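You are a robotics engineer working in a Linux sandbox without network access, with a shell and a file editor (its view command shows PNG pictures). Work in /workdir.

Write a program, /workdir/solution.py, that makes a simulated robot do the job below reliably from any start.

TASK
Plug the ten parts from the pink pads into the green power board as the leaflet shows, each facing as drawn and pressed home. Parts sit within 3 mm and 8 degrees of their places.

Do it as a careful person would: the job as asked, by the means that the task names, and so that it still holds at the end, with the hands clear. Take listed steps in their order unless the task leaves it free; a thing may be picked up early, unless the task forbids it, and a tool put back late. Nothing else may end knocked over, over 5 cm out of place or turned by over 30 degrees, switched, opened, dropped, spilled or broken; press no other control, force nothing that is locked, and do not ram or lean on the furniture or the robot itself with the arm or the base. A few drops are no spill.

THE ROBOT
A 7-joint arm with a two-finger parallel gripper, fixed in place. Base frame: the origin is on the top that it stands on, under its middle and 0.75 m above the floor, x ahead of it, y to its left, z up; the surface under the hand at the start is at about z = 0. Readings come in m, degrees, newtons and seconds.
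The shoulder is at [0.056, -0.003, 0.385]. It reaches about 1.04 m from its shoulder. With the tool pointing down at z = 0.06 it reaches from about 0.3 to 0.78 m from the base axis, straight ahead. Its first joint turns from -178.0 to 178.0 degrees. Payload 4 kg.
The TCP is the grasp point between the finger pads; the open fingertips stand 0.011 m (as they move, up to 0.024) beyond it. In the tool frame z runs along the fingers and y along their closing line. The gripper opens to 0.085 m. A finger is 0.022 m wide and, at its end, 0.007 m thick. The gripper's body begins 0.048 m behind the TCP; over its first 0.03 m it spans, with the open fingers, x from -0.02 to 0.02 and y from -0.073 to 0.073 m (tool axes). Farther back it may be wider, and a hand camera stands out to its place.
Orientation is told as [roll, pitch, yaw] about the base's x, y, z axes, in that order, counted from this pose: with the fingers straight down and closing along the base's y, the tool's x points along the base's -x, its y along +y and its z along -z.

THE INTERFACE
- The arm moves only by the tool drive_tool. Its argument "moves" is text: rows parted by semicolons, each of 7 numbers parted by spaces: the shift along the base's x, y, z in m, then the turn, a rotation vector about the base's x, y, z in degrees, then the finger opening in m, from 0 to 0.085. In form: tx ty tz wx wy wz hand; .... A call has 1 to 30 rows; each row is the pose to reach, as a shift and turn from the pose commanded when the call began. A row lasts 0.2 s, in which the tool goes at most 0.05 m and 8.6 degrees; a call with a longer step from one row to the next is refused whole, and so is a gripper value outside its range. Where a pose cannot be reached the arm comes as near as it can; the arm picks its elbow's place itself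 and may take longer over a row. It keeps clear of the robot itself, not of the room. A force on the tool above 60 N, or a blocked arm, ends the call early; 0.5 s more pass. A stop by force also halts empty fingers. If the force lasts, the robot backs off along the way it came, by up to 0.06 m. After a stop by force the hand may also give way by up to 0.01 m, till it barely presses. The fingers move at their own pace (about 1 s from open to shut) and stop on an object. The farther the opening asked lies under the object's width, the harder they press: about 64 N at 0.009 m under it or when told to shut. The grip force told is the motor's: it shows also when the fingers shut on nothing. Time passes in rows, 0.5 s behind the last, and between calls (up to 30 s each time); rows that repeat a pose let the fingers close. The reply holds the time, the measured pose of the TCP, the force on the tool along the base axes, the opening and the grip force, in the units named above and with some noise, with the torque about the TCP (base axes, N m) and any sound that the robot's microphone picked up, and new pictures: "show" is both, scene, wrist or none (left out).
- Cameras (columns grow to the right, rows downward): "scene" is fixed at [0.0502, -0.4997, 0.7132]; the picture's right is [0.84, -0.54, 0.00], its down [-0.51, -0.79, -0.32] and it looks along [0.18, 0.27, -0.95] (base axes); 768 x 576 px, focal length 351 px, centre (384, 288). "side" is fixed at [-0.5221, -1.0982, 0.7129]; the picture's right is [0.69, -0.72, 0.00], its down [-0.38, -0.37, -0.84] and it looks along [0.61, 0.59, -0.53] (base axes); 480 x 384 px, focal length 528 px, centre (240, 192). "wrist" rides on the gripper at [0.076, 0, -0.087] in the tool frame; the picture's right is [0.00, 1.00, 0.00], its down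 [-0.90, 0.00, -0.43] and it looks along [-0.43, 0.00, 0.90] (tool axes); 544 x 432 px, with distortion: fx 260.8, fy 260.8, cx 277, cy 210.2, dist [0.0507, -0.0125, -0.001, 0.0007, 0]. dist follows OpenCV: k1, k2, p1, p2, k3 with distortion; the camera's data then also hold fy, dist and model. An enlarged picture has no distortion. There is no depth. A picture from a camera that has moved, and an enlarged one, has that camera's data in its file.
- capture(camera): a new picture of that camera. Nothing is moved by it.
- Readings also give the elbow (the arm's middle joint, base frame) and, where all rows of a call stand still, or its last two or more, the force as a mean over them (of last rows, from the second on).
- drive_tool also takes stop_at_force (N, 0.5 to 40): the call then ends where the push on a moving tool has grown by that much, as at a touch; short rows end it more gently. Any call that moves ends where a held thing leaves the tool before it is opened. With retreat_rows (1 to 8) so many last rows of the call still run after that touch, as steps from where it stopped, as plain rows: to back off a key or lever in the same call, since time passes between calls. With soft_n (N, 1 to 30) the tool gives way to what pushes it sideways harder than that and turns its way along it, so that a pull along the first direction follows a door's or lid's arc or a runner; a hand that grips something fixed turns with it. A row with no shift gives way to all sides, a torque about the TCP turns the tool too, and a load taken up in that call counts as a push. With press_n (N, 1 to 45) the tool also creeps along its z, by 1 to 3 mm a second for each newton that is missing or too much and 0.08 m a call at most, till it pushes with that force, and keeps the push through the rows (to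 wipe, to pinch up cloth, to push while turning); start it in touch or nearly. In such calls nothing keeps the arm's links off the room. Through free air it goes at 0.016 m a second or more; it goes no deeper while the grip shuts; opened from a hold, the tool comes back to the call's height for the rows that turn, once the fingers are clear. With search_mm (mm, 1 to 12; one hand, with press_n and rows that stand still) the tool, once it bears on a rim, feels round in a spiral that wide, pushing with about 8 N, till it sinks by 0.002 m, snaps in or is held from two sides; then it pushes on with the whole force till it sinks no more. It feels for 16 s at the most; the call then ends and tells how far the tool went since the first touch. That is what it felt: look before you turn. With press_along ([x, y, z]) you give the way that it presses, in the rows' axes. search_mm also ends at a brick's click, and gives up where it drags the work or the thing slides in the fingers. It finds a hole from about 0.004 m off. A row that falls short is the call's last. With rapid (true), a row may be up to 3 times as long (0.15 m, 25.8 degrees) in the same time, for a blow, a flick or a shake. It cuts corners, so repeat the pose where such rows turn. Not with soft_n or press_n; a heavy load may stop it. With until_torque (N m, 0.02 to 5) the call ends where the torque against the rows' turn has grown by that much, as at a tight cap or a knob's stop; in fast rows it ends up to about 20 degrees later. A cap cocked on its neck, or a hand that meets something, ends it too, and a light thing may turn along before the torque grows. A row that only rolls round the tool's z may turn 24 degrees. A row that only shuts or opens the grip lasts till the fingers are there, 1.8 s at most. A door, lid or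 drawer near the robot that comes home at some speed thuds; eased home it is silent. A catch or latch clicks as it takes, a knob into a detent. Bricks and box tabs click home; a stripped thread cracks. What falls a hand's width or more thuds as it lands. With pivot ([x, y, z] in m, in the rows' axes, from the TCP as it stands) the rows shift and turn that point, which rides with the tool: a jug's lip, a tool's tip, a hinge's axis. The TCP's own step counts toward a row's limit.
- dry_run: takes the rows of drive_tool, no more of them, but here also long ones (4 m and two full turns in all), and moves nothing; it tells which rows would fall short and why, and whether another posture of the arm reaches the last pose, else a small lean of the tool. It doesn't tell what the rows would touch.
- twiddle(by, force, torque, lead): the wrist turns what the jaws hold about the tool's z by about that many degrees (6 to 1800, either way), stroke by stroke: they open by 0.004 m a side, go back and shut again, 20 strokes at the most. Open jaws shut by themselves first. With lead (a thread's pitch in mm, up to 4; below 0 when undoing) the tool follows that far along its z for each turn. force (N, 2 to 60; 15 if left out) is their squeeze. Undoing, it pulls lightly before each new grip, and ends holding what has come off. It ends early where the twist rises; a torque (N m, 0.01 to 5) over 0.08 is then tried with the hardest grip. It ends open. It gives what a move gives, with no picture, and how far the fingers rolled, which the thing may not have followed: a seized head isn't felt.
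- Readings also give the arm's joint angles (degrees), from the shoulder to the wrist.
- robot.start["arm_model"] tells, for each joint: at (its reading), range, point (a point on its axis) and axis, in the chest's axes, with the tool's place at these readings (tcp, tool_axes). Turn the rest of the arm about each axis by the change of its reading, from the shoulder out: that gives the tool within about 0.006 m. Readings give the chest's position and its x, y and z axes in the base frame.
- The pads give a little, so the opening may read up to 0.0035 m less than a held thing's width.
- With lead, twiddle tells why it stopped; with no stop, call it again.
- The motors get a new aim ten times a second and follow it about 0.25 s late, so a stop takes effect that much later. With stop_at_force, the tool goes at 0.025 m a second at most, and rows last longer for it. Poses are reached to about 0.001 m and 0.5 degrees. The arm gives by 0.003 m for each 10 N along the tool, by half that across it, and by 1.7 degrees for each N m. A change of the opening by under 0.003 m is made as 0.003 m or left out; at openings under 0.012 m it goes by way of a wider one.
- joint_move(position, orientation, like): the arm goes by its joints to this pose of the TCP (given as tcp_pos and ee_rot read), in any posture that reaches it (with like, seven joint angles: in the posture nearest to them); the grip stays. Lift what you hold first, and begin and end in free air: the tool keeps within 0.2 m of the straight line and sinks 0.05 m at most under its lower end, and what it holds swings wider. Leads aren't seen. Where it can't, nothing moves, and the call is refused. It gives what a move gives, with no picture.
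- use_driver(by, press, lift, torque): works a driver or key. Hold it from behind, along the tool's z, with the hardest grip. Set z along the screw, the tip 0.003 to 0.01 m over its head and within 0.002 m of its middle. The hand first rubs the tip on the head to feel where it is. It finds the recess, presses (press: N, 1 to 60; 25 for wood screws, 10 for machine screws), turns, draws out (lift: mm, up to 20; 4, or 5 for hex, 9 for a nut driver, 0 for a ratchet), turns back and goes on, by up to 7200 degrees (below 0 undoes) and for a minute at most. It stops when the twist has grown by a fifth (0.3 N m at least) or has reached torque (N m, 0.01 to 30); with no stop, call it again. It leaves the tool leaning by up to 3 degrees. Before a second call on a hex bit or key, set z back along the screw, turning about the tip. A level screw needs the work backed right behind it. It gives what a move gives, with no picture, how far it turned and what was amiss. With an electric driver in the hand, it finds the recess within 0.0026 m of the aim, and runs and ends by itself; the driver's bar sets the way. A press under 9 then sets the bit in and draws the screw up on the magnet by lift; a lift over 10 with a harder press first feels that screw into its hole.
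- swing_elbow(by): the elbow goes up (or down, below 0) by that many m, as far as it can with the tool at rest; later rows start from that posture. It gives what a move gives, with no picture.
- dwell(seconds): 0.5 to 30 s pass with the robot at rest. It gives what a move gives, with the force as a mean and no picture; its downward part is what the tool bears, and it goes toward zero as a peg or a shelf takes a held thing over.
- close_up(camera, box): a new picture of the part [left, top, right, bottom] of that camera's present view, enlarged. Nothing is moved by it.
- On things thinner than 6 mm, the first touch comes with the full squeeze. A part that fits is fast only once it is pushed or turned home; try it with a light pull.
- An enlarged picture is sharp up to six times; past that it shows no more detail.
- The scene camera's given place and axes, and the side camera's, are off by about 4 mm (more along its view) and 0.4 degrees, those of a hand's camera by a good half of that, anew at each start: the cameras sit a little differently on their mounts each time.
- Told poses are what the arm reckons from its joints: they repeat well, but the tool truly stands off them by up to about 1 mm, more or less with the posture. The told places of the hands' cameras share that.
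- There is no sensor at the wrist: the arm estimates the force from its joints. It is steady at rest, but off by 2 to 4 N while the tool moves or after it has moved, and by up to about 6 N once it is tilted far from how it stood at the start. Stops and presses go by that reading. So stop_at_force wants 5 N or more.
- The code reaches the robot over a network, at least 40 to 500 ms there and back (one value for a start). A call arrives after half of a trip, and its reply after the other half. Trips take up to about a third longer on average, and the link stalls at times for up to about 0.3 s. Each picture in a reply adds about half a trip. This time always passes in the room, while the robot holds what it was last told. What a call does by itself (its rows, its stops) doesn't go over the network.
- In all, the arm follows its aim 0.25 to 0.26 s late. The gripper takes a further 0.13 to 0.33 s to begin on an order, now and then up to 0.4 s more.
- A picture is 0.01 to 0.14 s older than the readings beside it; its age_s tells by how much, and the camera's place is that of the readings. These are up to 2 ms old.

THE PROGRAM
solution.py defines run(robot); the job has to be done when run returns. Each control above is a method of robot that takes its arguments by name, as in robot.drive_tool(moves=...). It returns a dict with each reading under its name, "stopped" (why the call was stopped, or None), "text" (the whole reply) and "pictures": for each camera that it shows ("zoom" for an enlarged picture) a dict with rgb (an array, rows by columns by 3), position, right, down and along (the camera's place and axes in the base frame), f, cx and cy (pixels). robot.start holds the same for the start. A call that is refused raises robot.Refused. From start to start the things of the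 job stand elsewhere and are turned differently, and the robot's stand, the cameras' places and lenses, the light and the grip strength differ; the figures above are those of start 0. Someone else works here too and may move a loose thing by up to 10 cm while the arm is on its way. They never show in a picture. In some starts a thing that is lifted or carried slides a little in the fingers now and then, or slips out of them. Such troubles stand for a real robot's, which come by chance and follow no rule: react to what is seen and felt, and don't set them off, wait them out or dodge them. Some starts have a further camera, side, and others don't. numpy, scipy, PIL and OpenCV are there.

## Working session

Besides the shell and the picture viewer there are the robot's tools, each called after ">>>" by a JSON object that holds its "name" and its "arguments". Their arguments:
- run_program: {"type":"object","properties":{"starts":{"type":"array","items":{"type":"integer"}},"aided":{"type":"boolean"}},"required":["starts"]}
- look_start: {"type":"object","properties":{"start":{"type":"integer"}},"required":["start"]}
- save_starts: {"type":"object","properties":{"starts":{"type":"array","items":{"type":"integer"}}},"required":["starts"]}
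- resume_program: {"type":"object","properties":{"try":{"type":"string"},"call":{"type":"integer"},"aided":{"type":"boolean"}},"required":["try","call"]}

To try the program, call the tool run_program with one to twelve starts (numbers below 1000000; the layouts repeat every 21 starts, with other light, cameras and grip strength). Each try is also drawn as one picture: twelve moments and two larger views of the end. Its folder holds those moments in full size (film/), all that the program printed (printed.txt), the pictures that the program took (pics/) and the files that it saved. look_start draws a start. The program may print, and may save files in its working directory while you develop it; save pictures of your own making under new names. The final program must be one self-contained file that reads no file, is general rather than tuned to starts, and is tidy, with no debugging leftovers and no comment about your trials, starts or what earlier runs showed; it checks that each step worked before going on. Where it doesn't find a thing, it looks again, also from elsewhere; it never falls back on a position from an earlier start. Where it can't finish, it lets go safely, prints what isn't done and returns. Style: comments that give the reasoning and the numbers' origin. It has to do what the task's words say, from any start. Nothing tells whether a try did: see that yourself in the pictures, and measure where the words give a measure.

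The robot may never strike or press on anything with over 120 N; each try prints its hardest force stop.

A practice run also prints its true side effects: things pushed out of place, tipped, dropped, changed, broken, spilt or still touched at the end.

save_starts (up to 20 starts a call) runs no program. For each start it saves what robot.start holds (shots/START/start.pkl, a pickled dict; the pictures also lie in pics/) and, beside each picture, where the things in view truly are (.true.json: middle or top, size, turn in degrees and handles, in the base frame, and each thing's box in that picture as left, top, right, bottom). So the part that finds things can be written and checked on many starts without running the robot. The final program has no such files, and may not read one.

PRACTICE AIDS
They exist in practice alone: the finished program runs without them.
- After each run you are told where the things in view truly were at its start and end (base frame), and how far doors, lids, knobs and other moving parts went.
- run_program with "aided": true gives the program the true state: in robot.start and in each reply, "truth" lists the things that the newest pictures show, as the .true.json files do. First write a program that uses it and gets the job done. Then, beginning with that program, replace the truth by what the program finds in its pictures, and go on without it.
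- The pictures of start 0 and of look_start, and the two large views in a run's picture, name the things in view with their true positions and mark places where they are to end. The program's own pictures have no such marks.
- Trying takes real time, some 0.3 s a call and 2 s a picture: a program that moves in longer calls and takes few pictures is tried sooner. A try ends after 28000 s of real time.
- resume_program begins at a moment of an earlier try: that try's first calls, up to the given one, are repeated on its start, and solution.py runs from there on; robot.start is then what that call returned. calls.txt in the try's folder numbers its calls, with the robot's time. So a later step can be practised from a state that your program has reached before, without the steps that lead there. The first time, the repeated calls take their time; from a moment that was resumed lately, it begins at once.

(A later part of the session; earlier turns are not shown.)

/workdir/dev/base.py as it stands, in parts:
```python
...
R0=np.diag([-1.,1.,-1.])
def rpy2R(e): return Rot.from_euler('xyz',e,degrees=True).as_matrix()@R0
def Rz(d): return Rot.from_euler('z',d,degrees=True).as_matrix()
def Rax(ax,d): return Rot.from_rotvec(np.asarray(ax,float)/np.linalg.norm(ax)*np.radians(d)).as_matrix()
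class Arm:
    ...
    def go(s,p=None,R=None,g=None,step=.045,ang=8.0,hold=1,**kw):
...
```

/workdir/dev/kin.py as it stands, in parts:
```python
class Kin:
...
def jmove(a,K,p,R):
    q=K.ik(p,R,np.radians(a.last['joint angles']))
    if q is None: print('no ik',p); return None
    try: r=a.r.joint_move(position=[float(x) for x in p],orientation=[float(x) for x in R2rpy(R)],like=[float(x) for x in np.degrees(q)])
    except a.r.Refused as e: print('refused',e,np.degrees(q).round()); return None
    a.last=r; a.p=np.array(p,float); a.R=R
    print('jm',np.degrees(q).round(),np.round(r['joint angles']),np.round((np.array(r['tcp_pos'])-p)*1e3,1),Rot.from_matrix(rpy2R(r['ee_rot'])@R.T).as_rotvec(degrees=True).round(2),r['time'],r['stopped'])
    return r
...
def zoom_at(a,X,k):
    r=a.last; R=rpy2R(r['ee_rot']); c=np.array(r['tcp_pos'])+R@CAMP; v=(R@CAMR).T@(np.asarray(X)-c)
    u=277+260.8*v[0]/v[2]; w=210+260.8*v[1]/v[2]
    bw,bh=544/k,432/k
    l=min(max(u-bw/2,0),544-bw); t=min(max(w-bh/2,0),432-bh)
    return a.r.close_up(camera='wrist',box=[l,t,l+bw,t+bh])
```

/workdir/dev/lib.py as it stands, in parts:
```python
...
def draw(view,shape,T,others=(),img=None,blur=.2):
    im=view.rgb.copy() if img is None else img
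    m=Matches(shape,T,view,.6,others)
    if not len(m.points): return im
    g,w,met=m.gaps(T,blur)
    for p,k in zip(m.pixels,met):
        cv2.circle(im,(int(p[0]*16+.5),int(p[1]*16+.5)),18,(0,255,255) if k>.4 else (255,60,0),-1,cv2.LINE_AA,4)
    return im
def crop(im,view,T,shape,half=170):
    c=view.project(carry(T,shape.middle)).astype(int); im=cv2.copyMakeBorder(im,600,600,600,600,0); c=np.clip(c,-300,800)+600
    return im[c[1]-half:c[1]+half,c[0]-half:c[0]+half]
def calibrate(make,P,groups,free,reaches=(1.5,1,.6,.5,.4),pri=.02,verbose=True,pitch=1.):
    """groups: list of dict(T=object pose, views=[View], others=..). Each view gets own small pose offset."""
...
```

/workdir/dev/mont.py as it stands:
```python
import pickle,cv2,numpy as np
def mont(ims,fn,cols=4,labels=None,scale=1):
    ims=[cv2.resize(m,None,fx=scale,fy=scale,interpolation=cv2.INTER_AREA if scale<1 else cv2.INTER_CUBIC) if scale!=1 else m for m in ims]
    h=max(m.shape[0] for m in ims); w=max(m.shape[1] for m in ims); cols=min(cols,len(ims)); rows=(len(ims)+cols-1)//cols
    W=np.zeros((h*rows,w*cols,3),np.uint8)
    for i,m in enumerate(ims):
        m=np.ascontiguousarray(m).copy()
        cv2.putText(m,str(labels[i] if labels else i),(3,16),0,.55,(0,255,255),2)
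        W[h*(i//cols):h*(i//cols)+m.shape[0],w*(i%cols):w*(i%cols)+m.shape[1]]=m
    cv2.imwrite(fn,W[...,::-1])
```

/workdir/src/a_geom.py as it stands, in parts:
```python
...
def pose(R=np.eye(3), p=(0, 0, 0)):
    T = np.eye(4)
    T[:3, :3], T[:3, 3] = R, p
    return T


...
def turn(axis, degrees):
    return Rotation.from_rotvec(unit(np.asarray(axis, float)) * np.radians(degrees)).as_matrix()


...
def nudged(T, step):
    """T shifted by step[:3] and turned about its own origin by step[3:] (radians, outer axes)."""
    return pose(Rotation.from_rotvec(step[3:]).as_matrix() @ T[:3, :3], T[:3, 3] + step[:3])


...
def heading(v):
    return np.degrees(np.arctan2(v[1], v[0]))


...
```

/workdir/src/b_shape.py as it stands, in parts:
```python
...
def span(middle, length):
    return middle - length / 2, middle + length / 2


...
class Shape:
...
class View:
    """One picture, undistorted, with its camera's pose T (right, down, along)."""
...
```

```bash
cd /workdir
cat > dev/parts0.py <<'E'
def pins(n,y,P,z0=-6): return [box(span((i-(n-1)/2)*2.54,.64),span(y,.64),(z0,0),'metal') for i in range(n)]
def strip(n,y,P): return [box(span(0,n*2.54+P.get('se',0)),span(y,P.get('sw',2.5)),(0,P['sh']),'black',.1)]+pins(n,y,P)
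PP={}
PP['controller']=dict(sh=2.5,t=1.6,x0=-22,x1=22,w=18,ux0=-24,ux1=-16,uw=8,uh=4,mx0=1,mx1=17,mw=13,mh=3,cx=-5,cw=5,ch=1,bx=-11.5,bl=3,bw=4,bh=2)
def controller(P):
    z=P['sh']+P['t']
    return strip(15,7.62,P)+strip(15,-7.62,P)+[box((P['x0'],P['x1']),span(0,P['w']),(P['sh'],z),'blue',.2),box((P['ux0'],P['ux1']),span(0,P['uw']),(z,z+P['uh']),'yellow',.6),box((P['mx0'],P['mx1']),span(0,P['mw']),(z,z+P['mh']),'metal',.2),box(span(P['cx'],P['cw']),span(0,P['cw']),(z,z+P['ch']),'black',.1),box(span(P['bx'],P['bl']),span(0,P['bw']),(z,z+P['bh']),'white',.1)]
PP['display']=dict(sh=2.5,t=1.6,l=34,w=28,sl=31,y0=-12,y1=9,h=3.5,yl=18,yy0=9.7,yy1=13,yh=1.5)
def display(P):
    z=P['sh']+P['t']
    return strip(7,11.5,P)+strip(4,-11.5,P)+[box(span(0,P['l']),span(0,P['w']),(P['sh'],z),'white',.2),box(span(0,P['sl']),(P['y0'],P['y1']),(z,z+P['h']),'black',.3),box(span(0,P['yl']),(P['yy0'],P['yy1']),(z,z+P['yh']),'yellow',.2)]
PP['driver']=dict(sh=2.5,t=1.6,l=20.4,w=15.5,hx0=-3.5,hx1=7.5,hp=2.5,ht=1,hh=11,hb=2,yx0=-9.5,yx1=-5,yw=9,yh=4)
def driver(P):
    z=P['sh']+P['t']
    return strip(8,6.35,P)+strip(8,-6.35,P)+[box(span(0,P['l']),span(0,P['w']),(P['sh'],z),'purple',.2),box((P['yx0'],P['yx1']),span(0,P['yw']),(z,z+P['yh']),'yellow',.4)]+[box((P['hx0'],P['hx1']),span(i*P['hp'],P['ht']),(z,z+P['hh']),'metal') for i in range(-2,3)]
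PP['radio']=dict(sh=2.5,l=20,y0=.4,y1=2,z0=2.5,z1=32.5,ml=15,my=-2.5,mz0=5,mz1=20)
def radio(P):
    return strip(6,0,P)+[box(span(0,P['l']),(P['y0'],P['y1']),(P['z0'],P['z1']),'teal',.2),box(span(0,P['ml']),(P['my'],P['y0']),(P['mz0'],P['mz1']),'metal',.2)]
PP['relay']=dict(l=22,w=15,h=23.5,x0=-11.2,x1=-7.5,ww=15.4,z0=16,z1=24,px=-6,pw=11,b1x=-7,b1l=9.5,bt=.8,b2x=3.5,b2l=8.5,bz=-8)
def relay(P):
    return [box(span(0,P['l']),span(0,P['w']),(0,P['h']),'black',.7),box((P['x0'],P['x1']),span(0,P['ww']),(P['z0'],P['z1']),'white',.3),box((P['x1'],P['px']),span(0,P['pw']),(P['h'],)*2,'white'),box(span(P['b1x'],P['bt']),span(0,P['b1l']),(P['bz'],0),'metal'),box(span(P['b2x'],P['b2l']),span(0,P['bt']),(P['bz'],0),'metal')]
PP['fuse']=dict(l=18.2,w=4.2,h=10,cl=19,cw=5,ch=12.5,bx=4.6,bl=5.2,bt=.7,bz=-6.3)
def fuse(P):
    return [box(span(0,P['l']),span(0,P['w']),(0,P['h']),'blue',.4),box(span(0,P['cl']),span(0,P['cw']),(P['h'],P['ch']),'blue',.4)]+[box(span(s*P['bx'],P['bl']),span(0,P['bt']),(P['bz'],0),'metal') for s in(1,-1)]
PP['plug']=dict(l=21,y0=-6.5,y1=6.5,h=14.5,nl=19,nw=6,nz=-7.5)
def plug(P):
    return [box(span(0,P['l']),(P['y0'],P['y1']),(0,P['h']),'green',.6),box(span(0,P['nl']),span(0,P['nw']),(P['nz'],0),'green',.3)]
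MK=dict(controller=controller,display=display,driver=driver,radio=radio,relay=relay,fuse=fuse,plug=plug)
def search(S,V,c,Rs,jit=1.5,n=6,seed=0):
    rng=np.random.default_rng(seed); out=[]
    for R in Rs:
        for i in range(n):
            T=pose(R,np.array(c)-R@S.middle+(rng.normal(size=3)*jit if i else 0)); T,q,H=fit(S,T,V,(4,2.5,1.2,.6)); out.append((q,T))
    out.sort(key=lambda a:-a[0]); return out[0]
E
cat > dev/calp.py <<'E'
exec(open('dev/lib.py').read()); exec(open('dev/parts0.py').read())
L=pickle.load(open('runs/005_start0/log.pkl','rb'))
X=nudged(np.eye(4),np.r_[.11,.89,-.31,np.radians([-.1,-.07,.2])])
four=lambda y:[turn(EZ,y+90*k) for k in range(4)]
two=lambda y:[turn(EZ,y+180*k) for k in range(2)]
J={'controller':[([34,39,44],(83,-174,18),two(-93))],'display':[([35,40,45],(75,-248,18),two(-3))],
'driver':[([36,41,46],(29,-162,22),two(-3)),([37,42,47],(19,-245,22),two(-93))],'radio':[([38,43,48],(-28,-201,30),two(-93))],
'relay':[([59,64,69,74,79],(45,-591,25),two(-5)),([60,65,70,75,80],(95,-680,25),two(-5))],
'fuse':[([61,66,71,76,81],(41,-675,20),two(-95)[:1]),([62,67,72,77,82],(130,-655,7),[turn(EZ,45+a)@turn(EX,106) for a in(0,180)])],
'plug':[([63,68,73,78,83],(32,-624,13),[turn(EZ,-10+a)@turn(EX,90) for a in(0,90,180,270)])]}
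ims=[];GG={}
for k,jobs in J.items():
    S=Shape(MK[k](PP[k])); G=[]
    for I,c,Rs in jobs:
        V=[View(L[i]['z'],X) for i in I]; q,T=search(S,V,np.array(c)+[0,0,1],Rs); print(k,round(q,2),T[:3,3],heading(T[:3,0]))
        G.append(dict(T=T,views=V,I=I))
    free=[p for p in PP[k] if not(k=='relay' and p[0]=='b') and p not in('sh','y0')]
    P=calibrate(MK[k],PP[k],G,free,(3,2.5,2,1.5,1,.7,.5)); S=Shape(MK[k](P)); PP[k]=P
    GG[k]=[(g['I'],g['T'],g['d']) for g in G]
    g=G[-1]
    for v,d in list(zip(g['views'],g['d']))[:3]:
        T=nudged(g['T'],d); ims.append(crop(draw(v,S,T),v,T,S,165))
pickle.dump((PP,GG),open('/tmp/pp.pkl','wb'))
mont(ims,'pics/m1.png',6)
E
time python3 dev/calp.py
```

```text
controller 0.47 [  83.59 -173.97   18.51] -92.94190475805944
t=1.50(4) x0=-22.37(12) x1=21.63(10) w=18.04(4) ux0=-24.08(12) ux1=-15.76(10) uw=9.07(6) uh=3.90(5) mx0=-1.01(10) mx1=16.02(10) mw=12.02(5) mh=2.85(4) cx=-6.38(10) cw=5.00(6) ch=0.95(7) bx=-12.40(11) bl=3.13(11) bw=4.12(9) bh=1.99(8)
display 0.66 [  75.74 -247.8    18.34] -2.8893506420616584
t=0.10(5) l=34.14(8) w=28.22(5) sl=30.86(7) y1=8.08(4) h=3.91(4) yl=18.04(11) yy0=8.96(7) yy1=12.82(6) yh=1.22(9)
driver 0.59 [  29.97 -161.01   18.4 ] -2.5765314140817845
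driver 0.67 [  19.86 -244.69   18.11] -93.07474139121713
t=1.59(3) l=20.45(5) w=15.67(4) hx0=-3.53(3) hx1=7.50(3) hp=2.58(0) ht=1.05(2) hh=10.82(3) hb=2.00(70) yx0=-9.86(4) yx1=-5.40(4) yw=9.12(7) yh=3.44(5)
radio 0.53 [ -26.26 -200.36   18.29] -92.72371728516987
l=20.52(8) y1=0.57(3) z0=1.88(8) z1=32.62(11) ml=15.83(19) my=-2.71(4) mz0=7.65(24) mz1=22.48(18)
relay 0.44 [  41.61 -595.59   18.29] -4.044176540797916
relay 0.45 [  92.42 -683.87   18.44] -5.5738576135872835
l=21.84(4) w=14.84(3) h=23.87(4) x0=-10.70(3) x1=-6.38(3) ww=15.23(5) z0=13.68(9) z1=23.96(5) px=-5.18(4) pw=10.96(16)
fuse 0.49 [  38.92 -679.38   18.29] -94.74175102723412
fuse 0.58 [ 124.57 -655.19    9.73] 46.73136382918915
l=18.57(5) w=3.86(4) h=9.90(4) cl=19.17(8) cw=5.20(3) ch=10.09(4) bx=4.66(2) bl=5.29(5) bt=0.80(4) bz=-6.30(5)
plug 0.49 [  29.71 -625.     13.63] -9.627098495845827
l=21.11(5) y1=6.29(5) h=14.95(4) nl=19.09(6) nw=5.93(8) nz=-7.06(3)
real	0m16.845s
user	0m16.791s
sys	0m0.200s
```

View /workdir/pics/m1.png

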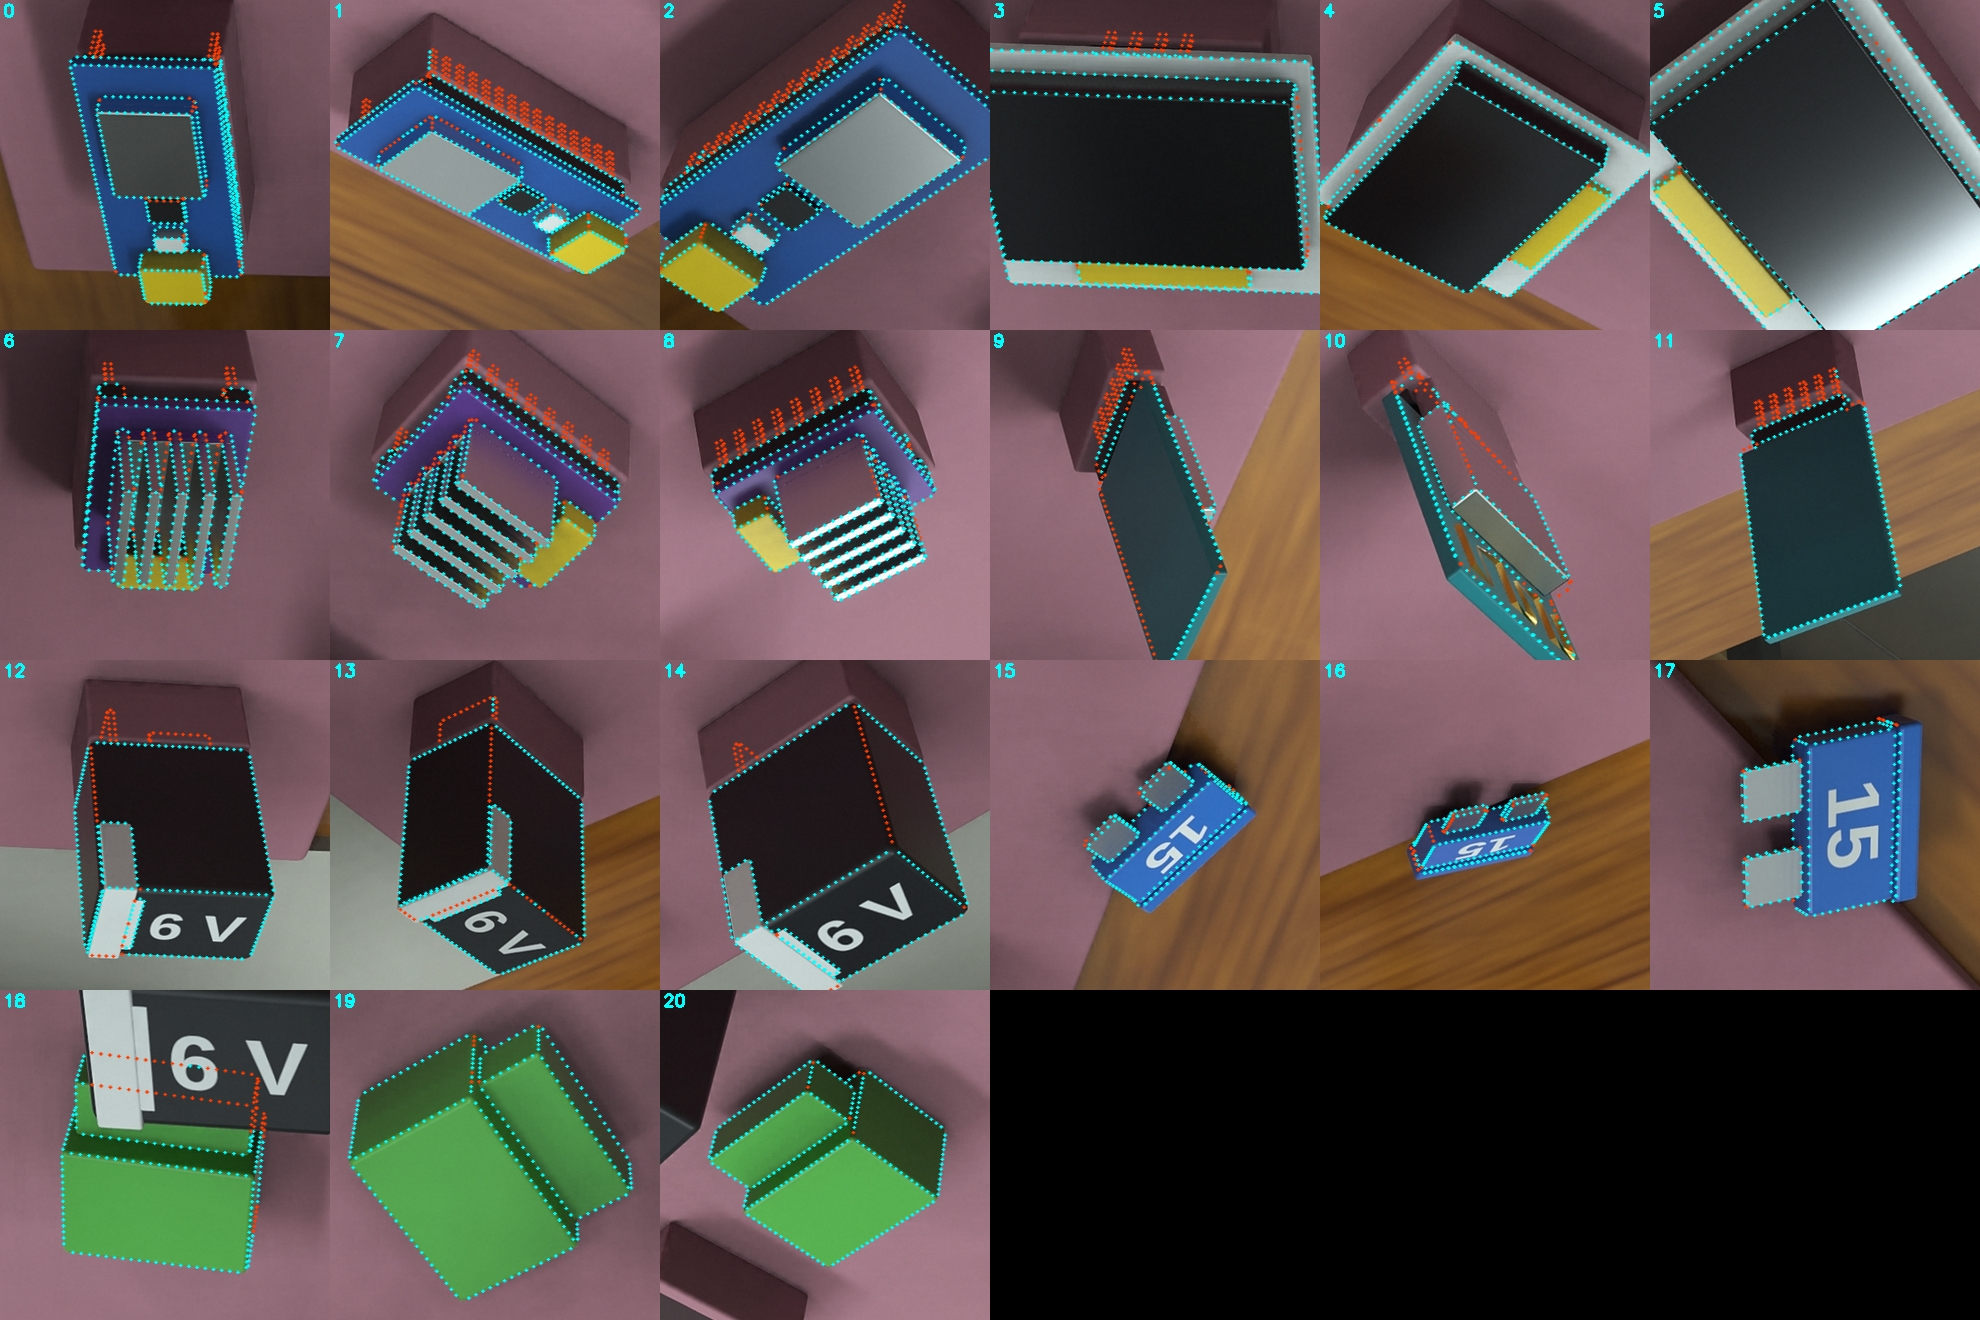

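```bash
cd /workdir; cat > dev/exh.py <<'E'
def st(a,tag=''):
    r=a.last
    print(tag,'err',np.round((np.array(r['tcp_pos'])-a.p)*1e3,1),Rot.from_matrix(rpy2R(r['ee_rot'])@a.R.T).as_rotvec(degrees=True).round(1),'z %.1f'%(r['tcp_pos'][2]*1e3),'F',r['force'],'gap',r['finger_gap'],r['gripper_force'],'t',r['time'],r['stopped'] or '', extra(r))
def extra(r):
    skip=('time','tcp_pos','ee_rot','force:','wrist_torque','finger_gap','gripper_force','joint angles','elbow','chest','joints allow')
    return ' | '.join(l for l in r['text'].split('\n') if not l.startswith(skip))
LOG=[]
def keep(a,tag,r,cam='zoom'):
    LOG.append(dict(tag=tag,z=r['pictures'][cam],tcp=a.last['tcp_pos'],rot=a.last['ee_rot'],gap=a.last['finger_gap'],q=a.last['joint angles']))
    pickle.dump(LOG,open('log.pkl','wb'))
def fixed_zoom(a,cam,X,k,tag):
    z=a.r.start['pictures'][cam]; v=np.array([z['right'],z['down'],z['along']])@(np.asarray(X)-z['position']); H,W=z['rgb'].shape[:2]
    u=z['cx']+z['f']*v[0]/v[2]; w=z['cy']+z['f']*v[1]/v[2]; bw,bh=W/k,H/k
    l=min(max(u-bw/2,0),W-bw); t=min(max(w-bh/2,0),H-bh)
    keep(a,tag,a.r.close_up(camera=cam,box=[l,t,l+bw,t+bh]))
def hand(a,tag,k=3.5):
    keep(a,tag,zoom_at(a,a.p+a.R@[0,0,.022],k))
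E
cat > dev/ex3.py <<'E'
def run(robot):
    a=Arm(robot); K=Kin(robot.start)
    R=Rz(-93.5+90)@R0
    jmove(a,K,np.array([.02,-.425,.16]),R); st(a,'jm')
    for d in ([.0003,0,0],[.0003,0,0],[.0003,0,0],[0,0,0],[0,0,0],[0,.001,0],[0,-.0003,0],[0,0,.0005],[0,0,-.005],[0,0,-.005],[0,0,-.005],[0,0,-.03]):
        a.go(a.p+d,hold=0); st(a,str(d))
    for g in (.085,.05,.02,.008,0):
        a.go(g=g,hold=0); st(a,'g%g'%g)
        keep(a,'fing',robot.close_up(camera='wrist',box=[100,150,454,431]))
        if g in(.085,.02):
            fixed_zoom(a,'side',a.p+[0,0,.09],3,'side'); fixed_zoom(a,'scene',a.p+[0,0,.09],3,'scene')
    hand(a,'closed',6)
    # touch bench
    a.go([-.04,-.54,.11]); a.go([-.04,-.54,.030]); st(a,'above')
    for i in range(9):
        a.go(a.p+[0,0,-.001],hold=2); st(a,'touch')
    a.go(a.p+[0,0,.14],g=.05); st(a)
    # display: grip across x (34), vertical with small tilt
    B=np.array([.02683,-.424,.023]); RB=Rz(-93.6)
    for name,P,yaw,gy,w,zt,tilt,sock,sh in [('display',[.07574,-.2478,.0183],-2.9,0,.034,.001,6,(-.062,-.028),.0085),('driver',[.01986,-.24469,.0181],-93.07,0,.0204,.001,6,(-.008,.032),.0085)]:
        Rp=Rz(yaw)
        # tool y along part x or y, whichever is tangential
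        Rg=Rz(yaw+(90 if name=='display' else 180))@R0
        if name=='driver': w=.0157
        Rg=Rax(Rg[:,1]*np.sign(Rg[0,1]),tilt)@Rg
        tip=np.array(P)+[0,0,zt]; p=tip-Rg[:,2]*.024
        if jmove(a,K,p+[0,0,.07],Rg) is None: continue
        a.go(g=w+.012); a.go(p+[0,0,.03]); st(a,'pre'); a.go(p,step=.01); st(a,'at'); hand(a,name+' open')
        a.go(g=w-.005,hold=0); st(a,'shut'); hand(a,name+' shut')
        for i in range(3): a.go(a.p+[0,0,.003],hold=2); st(a,'lift')
        a.go(a.p+[0,0,.08]); st(a,'up'); hand(a,name+' up',3); hand(a,name+' up',5)
        Rs=RB@Rp.T@Rg; ps=B+RB@[sock[0],sock[1],sh]+RB@Rp.T@(p-P)
        jmove(a,K,ps+[0,0,.06],Rs); fixed_zoom(a,'side',a.p,6,'side')
        a.go(ps+[0,0,.010],step=.02); st(a,'over'); hand(a,name+' over',3); fixed_zoom(a,'side',a.p-[0,0,.02],6,'side')
        for i in range(26):
            a.go(a.p-[0,0,.001],hold=2); st(a,'in %d'%(9-i))
            if abs(a.last['force'][2])>42: break
        hand(a,name+' in',3); fixed_zoom(a,'side',ps-[0,0,.02],6,'side')
        a.go(ps,hold=2); st(a,'relax')
        for i in range(2): a.go(a.p+[0,0,.001],hold=2); st(a,'pull')
        a.go(ps,hold=2)
        a.go(g=w+.012,hold=0); a.go(a.p+[0,0,.08]); hand(a,name+' after',2)
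E
cat dev/base.py dev/kin.py dev/exh.py dev/ex3.py > solution.py
```

```text
(no output)
```

>>> {"name": "run_program", "arguments": {"starts": [0]}}

```text
start 0: the program ran to its end; ended at 156 s after 146 calls; force stops 0; side effects: none; picture: runs/006_start0/film.png
truly, at the start (base frame, m): power board middle [0.026, -0.425, 0.016], turned -94.0 degrees; controller module middle [0.083, -0.174, 0.018], turned -93.0 degrees; display module middle [0.075, -0.248, 0.018], turned -3.0 degrees; driver module middle [0.029, -0.162, 0.022], turned -3.0 degrees; driver module middle [0.019, -0.245, 0.022], turned -93.0 degrees; radio module middle [-0.028, -0.201, 0.03], turned -93.0 degrees; relay middle [0.04, -0.597, 0.025], turned -4.0 degrees; relay middle [0.091, -0.685, 0.025], turned -4.0 degrees; red blade fuse middle [0.037, -0.681, 0.02], turned -94.0 degrees; blue blade fuse middle [0.125, -0.659, 0.008], turned 47.0 degrees; terminal plug middle [0.027, -0.63, 0.013], turned -9.0 degrees; fume extractor switch middle [0.52, -0.495, 0.149], turned to -10.0 degrees (shut -10.0, open 10.0); brass wool middle [0.33, -0.39, 0.022], slid to -0.0 (shut 0.0, open 0.012); soldering iron middle [0.404, -0.31, 0.036], turned 0.0 degrees; brass tip cleaner middle [0.33, -0.39, 0.015], turned -90.0 degrees; extractor rotor middle [0.513, -0.45, 0.074], turned to 0.0 degrees (shut 0.0, open 360.0)
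truly, at the end (base frame, m): power board middle [0.026, -0.425, 0.016], turned -94.0 degrees; controller module middle [0.083, -0.174, 0.018], turned -93.0 degrees; display module middle [0.001, -0.361, 0.033], turned -93.0 degrees; driver module middle [0.029, -0.162, 0.022], turned -3.0 degrees; driver module middle [0.023, -0.293, 0.011], turned 87.0 degrees; radio module middle [-0.028, -0.201, 0.03], turned -93.0 degrees; relay middle [0.04, -0.597, 0.025], turned -4.0 degrees; relay middle [0.091, -0.685, 0.025], turned -4.0 degrees; red blade fuse middle [0.037, -0.681, 0.02], turned -94.0 degrees; blue blade fuse middle [0.125, -0.659, 0.008], turned 47.0 degrees; terminal plug middle [0.027, -0.63, 0.013], turned -9.0 degrees; module pad middle [0.029, -0.204, 0.011], turned -93.0 degrees; pin header offcut middle [0.176, -0.361, 0.001], turned -110.0 degrees; solder reel middle [0.215, -0.325, 0.011], turned -90.0 degrees; yellow wire offcut middle [0.212, -0.212, 0.001]; red wire offcut middle [0.206, -0.178, 0.001]
truly, parts that move: fume extractor switch turns from -10 (shut) to 10 (open) degrees: -10 at the start, -10 to -10 on the way, -10 at the end; brass wool slides from 0 (shut) to 12 (open) mm: -0 at the start, -0 to -0 on the way, -0 at the end; extractor rotor turns from 0 (shut) to 360 (open) degrees: 0 at the start, 0 to 0 on the way, 0 at the end
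.0 t 127.4  mean force: [0.63, 1.49, 1.42]
in -1 err [-36.9 142.6  11.7] [-0.1  0.   0.5] z 67.1 F [-1.2, 1.7, -0.6] gap 0.0105 0.0 t 128.7  mean force: [-1.11, 1.79, -0.59]
in -2 err [-37.  142.5  12. ] [-0.1  0.   0.5] z 66.4 F [1.0, 1.9, -0.1] gap 0.0105 0.0 t 129.9  mean force: [0.71, 1.87, -0.13]
in -3 err [-36.9 142.4  11.9] [-0.1  0.   0.5] z 65.3 F [-0.3, 1.6, -0.5] gap 0.0105 0.0 t 131.2  mean force: [-0.18, 1.51, -0.44]
in -4 err [-37.  142.6  11.7] [-0.1  0.   0.5] z 64.1 F [0.2, 0.5, 1.1] gap 0.0105 0.0 t 132.4  mean force: [0.1, 0.52, 1.04]
in -5 err [-36.8 142.7  11.8] [-0.1  0.   0.5] z 63.2 F [0.0, 0.4, 0.2] gap 0.0105 0.2 t 133.8  mean force: [0.15, 0.38, 0.28]
in -6 err [-36.9 142.5  11.8] [-0.1  0.   0.5] z 62.2 F [-0.2, -1.1, 0.6] gap 0.0105 0.1 t 135.0  mean force: [-0.16, -1.04, 0.62]
in -7 err [-37.1 142.5  11.9] [-0.1  0.   0.5] z 61.3 F [0.7, 0.0, 0.7] gap 0.0105 0.1 t 136.2  mean force: [0.65, -0.07, 0.55]
in -8 err [-36.9 142.5  11.7] [-0.1  0.   0.5] z 60.1 F [-0.3, 0.7, -0.6] gap 0.0105 0.1 t 137.5  mean force: [-0.26, 0.59, -0.26]
in -9 err [-37.1 142.4  11.6] [-0.1  0.   0.5] z 59.0 F [-0.4, 0.6, 0.1] gap 0.0105 0.0 t 138.7  mean force: [-0.45, 0.65, 0.17]
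in -10 err [-37.1 142.5  11.7] [-0.1  0.   0.5] z 58.1 F [1.5, 1.0, 0.3] gap 0.0105 0.0 t 139.9  mean force: [1.53, 0.98, 0.22]
in -11 err [-37.1 142.5  11.6] [-0.1  0.   0.5] z 57.0 F [-0.8, 0.7, 0.7] gap 0.0105 0.1 t 141.2  mean force: [-0.51, 0.64, 0.66]
in -12 err [-37.1 142.5  11.7] [-0.1  0.   0.5] z 56.1 F [0.6, 1.5, -0.5] gap 0.0105 0.1 t 142.4  mean force: [0.5, 1.55, -0.52]
in -13 err [-37.1 142.5  11.7] [-0.1  0.   0.5] z 55.1 F [-0.5, 1.3, -1.8] gap 0.0105 0.2 t 143.6  mean force: [-0.5, 1.27, -1.82]
in -14 err [-37.  142.6  11.6] [-0.1  0.   0.5] z 54.0 F [0.3, 1.0, -0.9] gap 0.0105 0.0 t 144.8  mean force: [0.0, 0.74, -0.94]
in -15 err [-36.8 142.7  11.6] [-0.1  0.   0.5] z 53.0 F [0.6, 1.3, -1.0] gap 0.0105 0.1 t 146.1  mean force: [0.56, 1.19, -1.04]
in -16 err [-37.  142.5  11.6] [-0.1  0.   0.5] z 52.0 F [0.2, -1.9, 0.9] gap 0.0105 0.0 t 147.3  mean force: [0.25, -1.35, 0.45]
relax err [-37.  142.4  11.8] [-0.1  0.   0.5] z 68.2 F [1.0, -0.5, -0.3] gap 0.0105 0.1 t 148.9  mean force: [0.9, -0.11, -0.12]
pull err [-37.1 142.3  11.7] [-0.1  0.   0.5] z 69.1 F [-0.7, 1.4, 0.6] gap 0.0105 0.0 t 150.1  mean force: [-0.55, 1.48, 0.6]
pull err [-37.1 142.3  11.6] [-0.1  0.   0.5] z 70.0 F [-0.5, 0.8, -0.4] gap 0.0105 0.0 t 151.4  mean force: [-0.66, 0.68, -0.46]
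```

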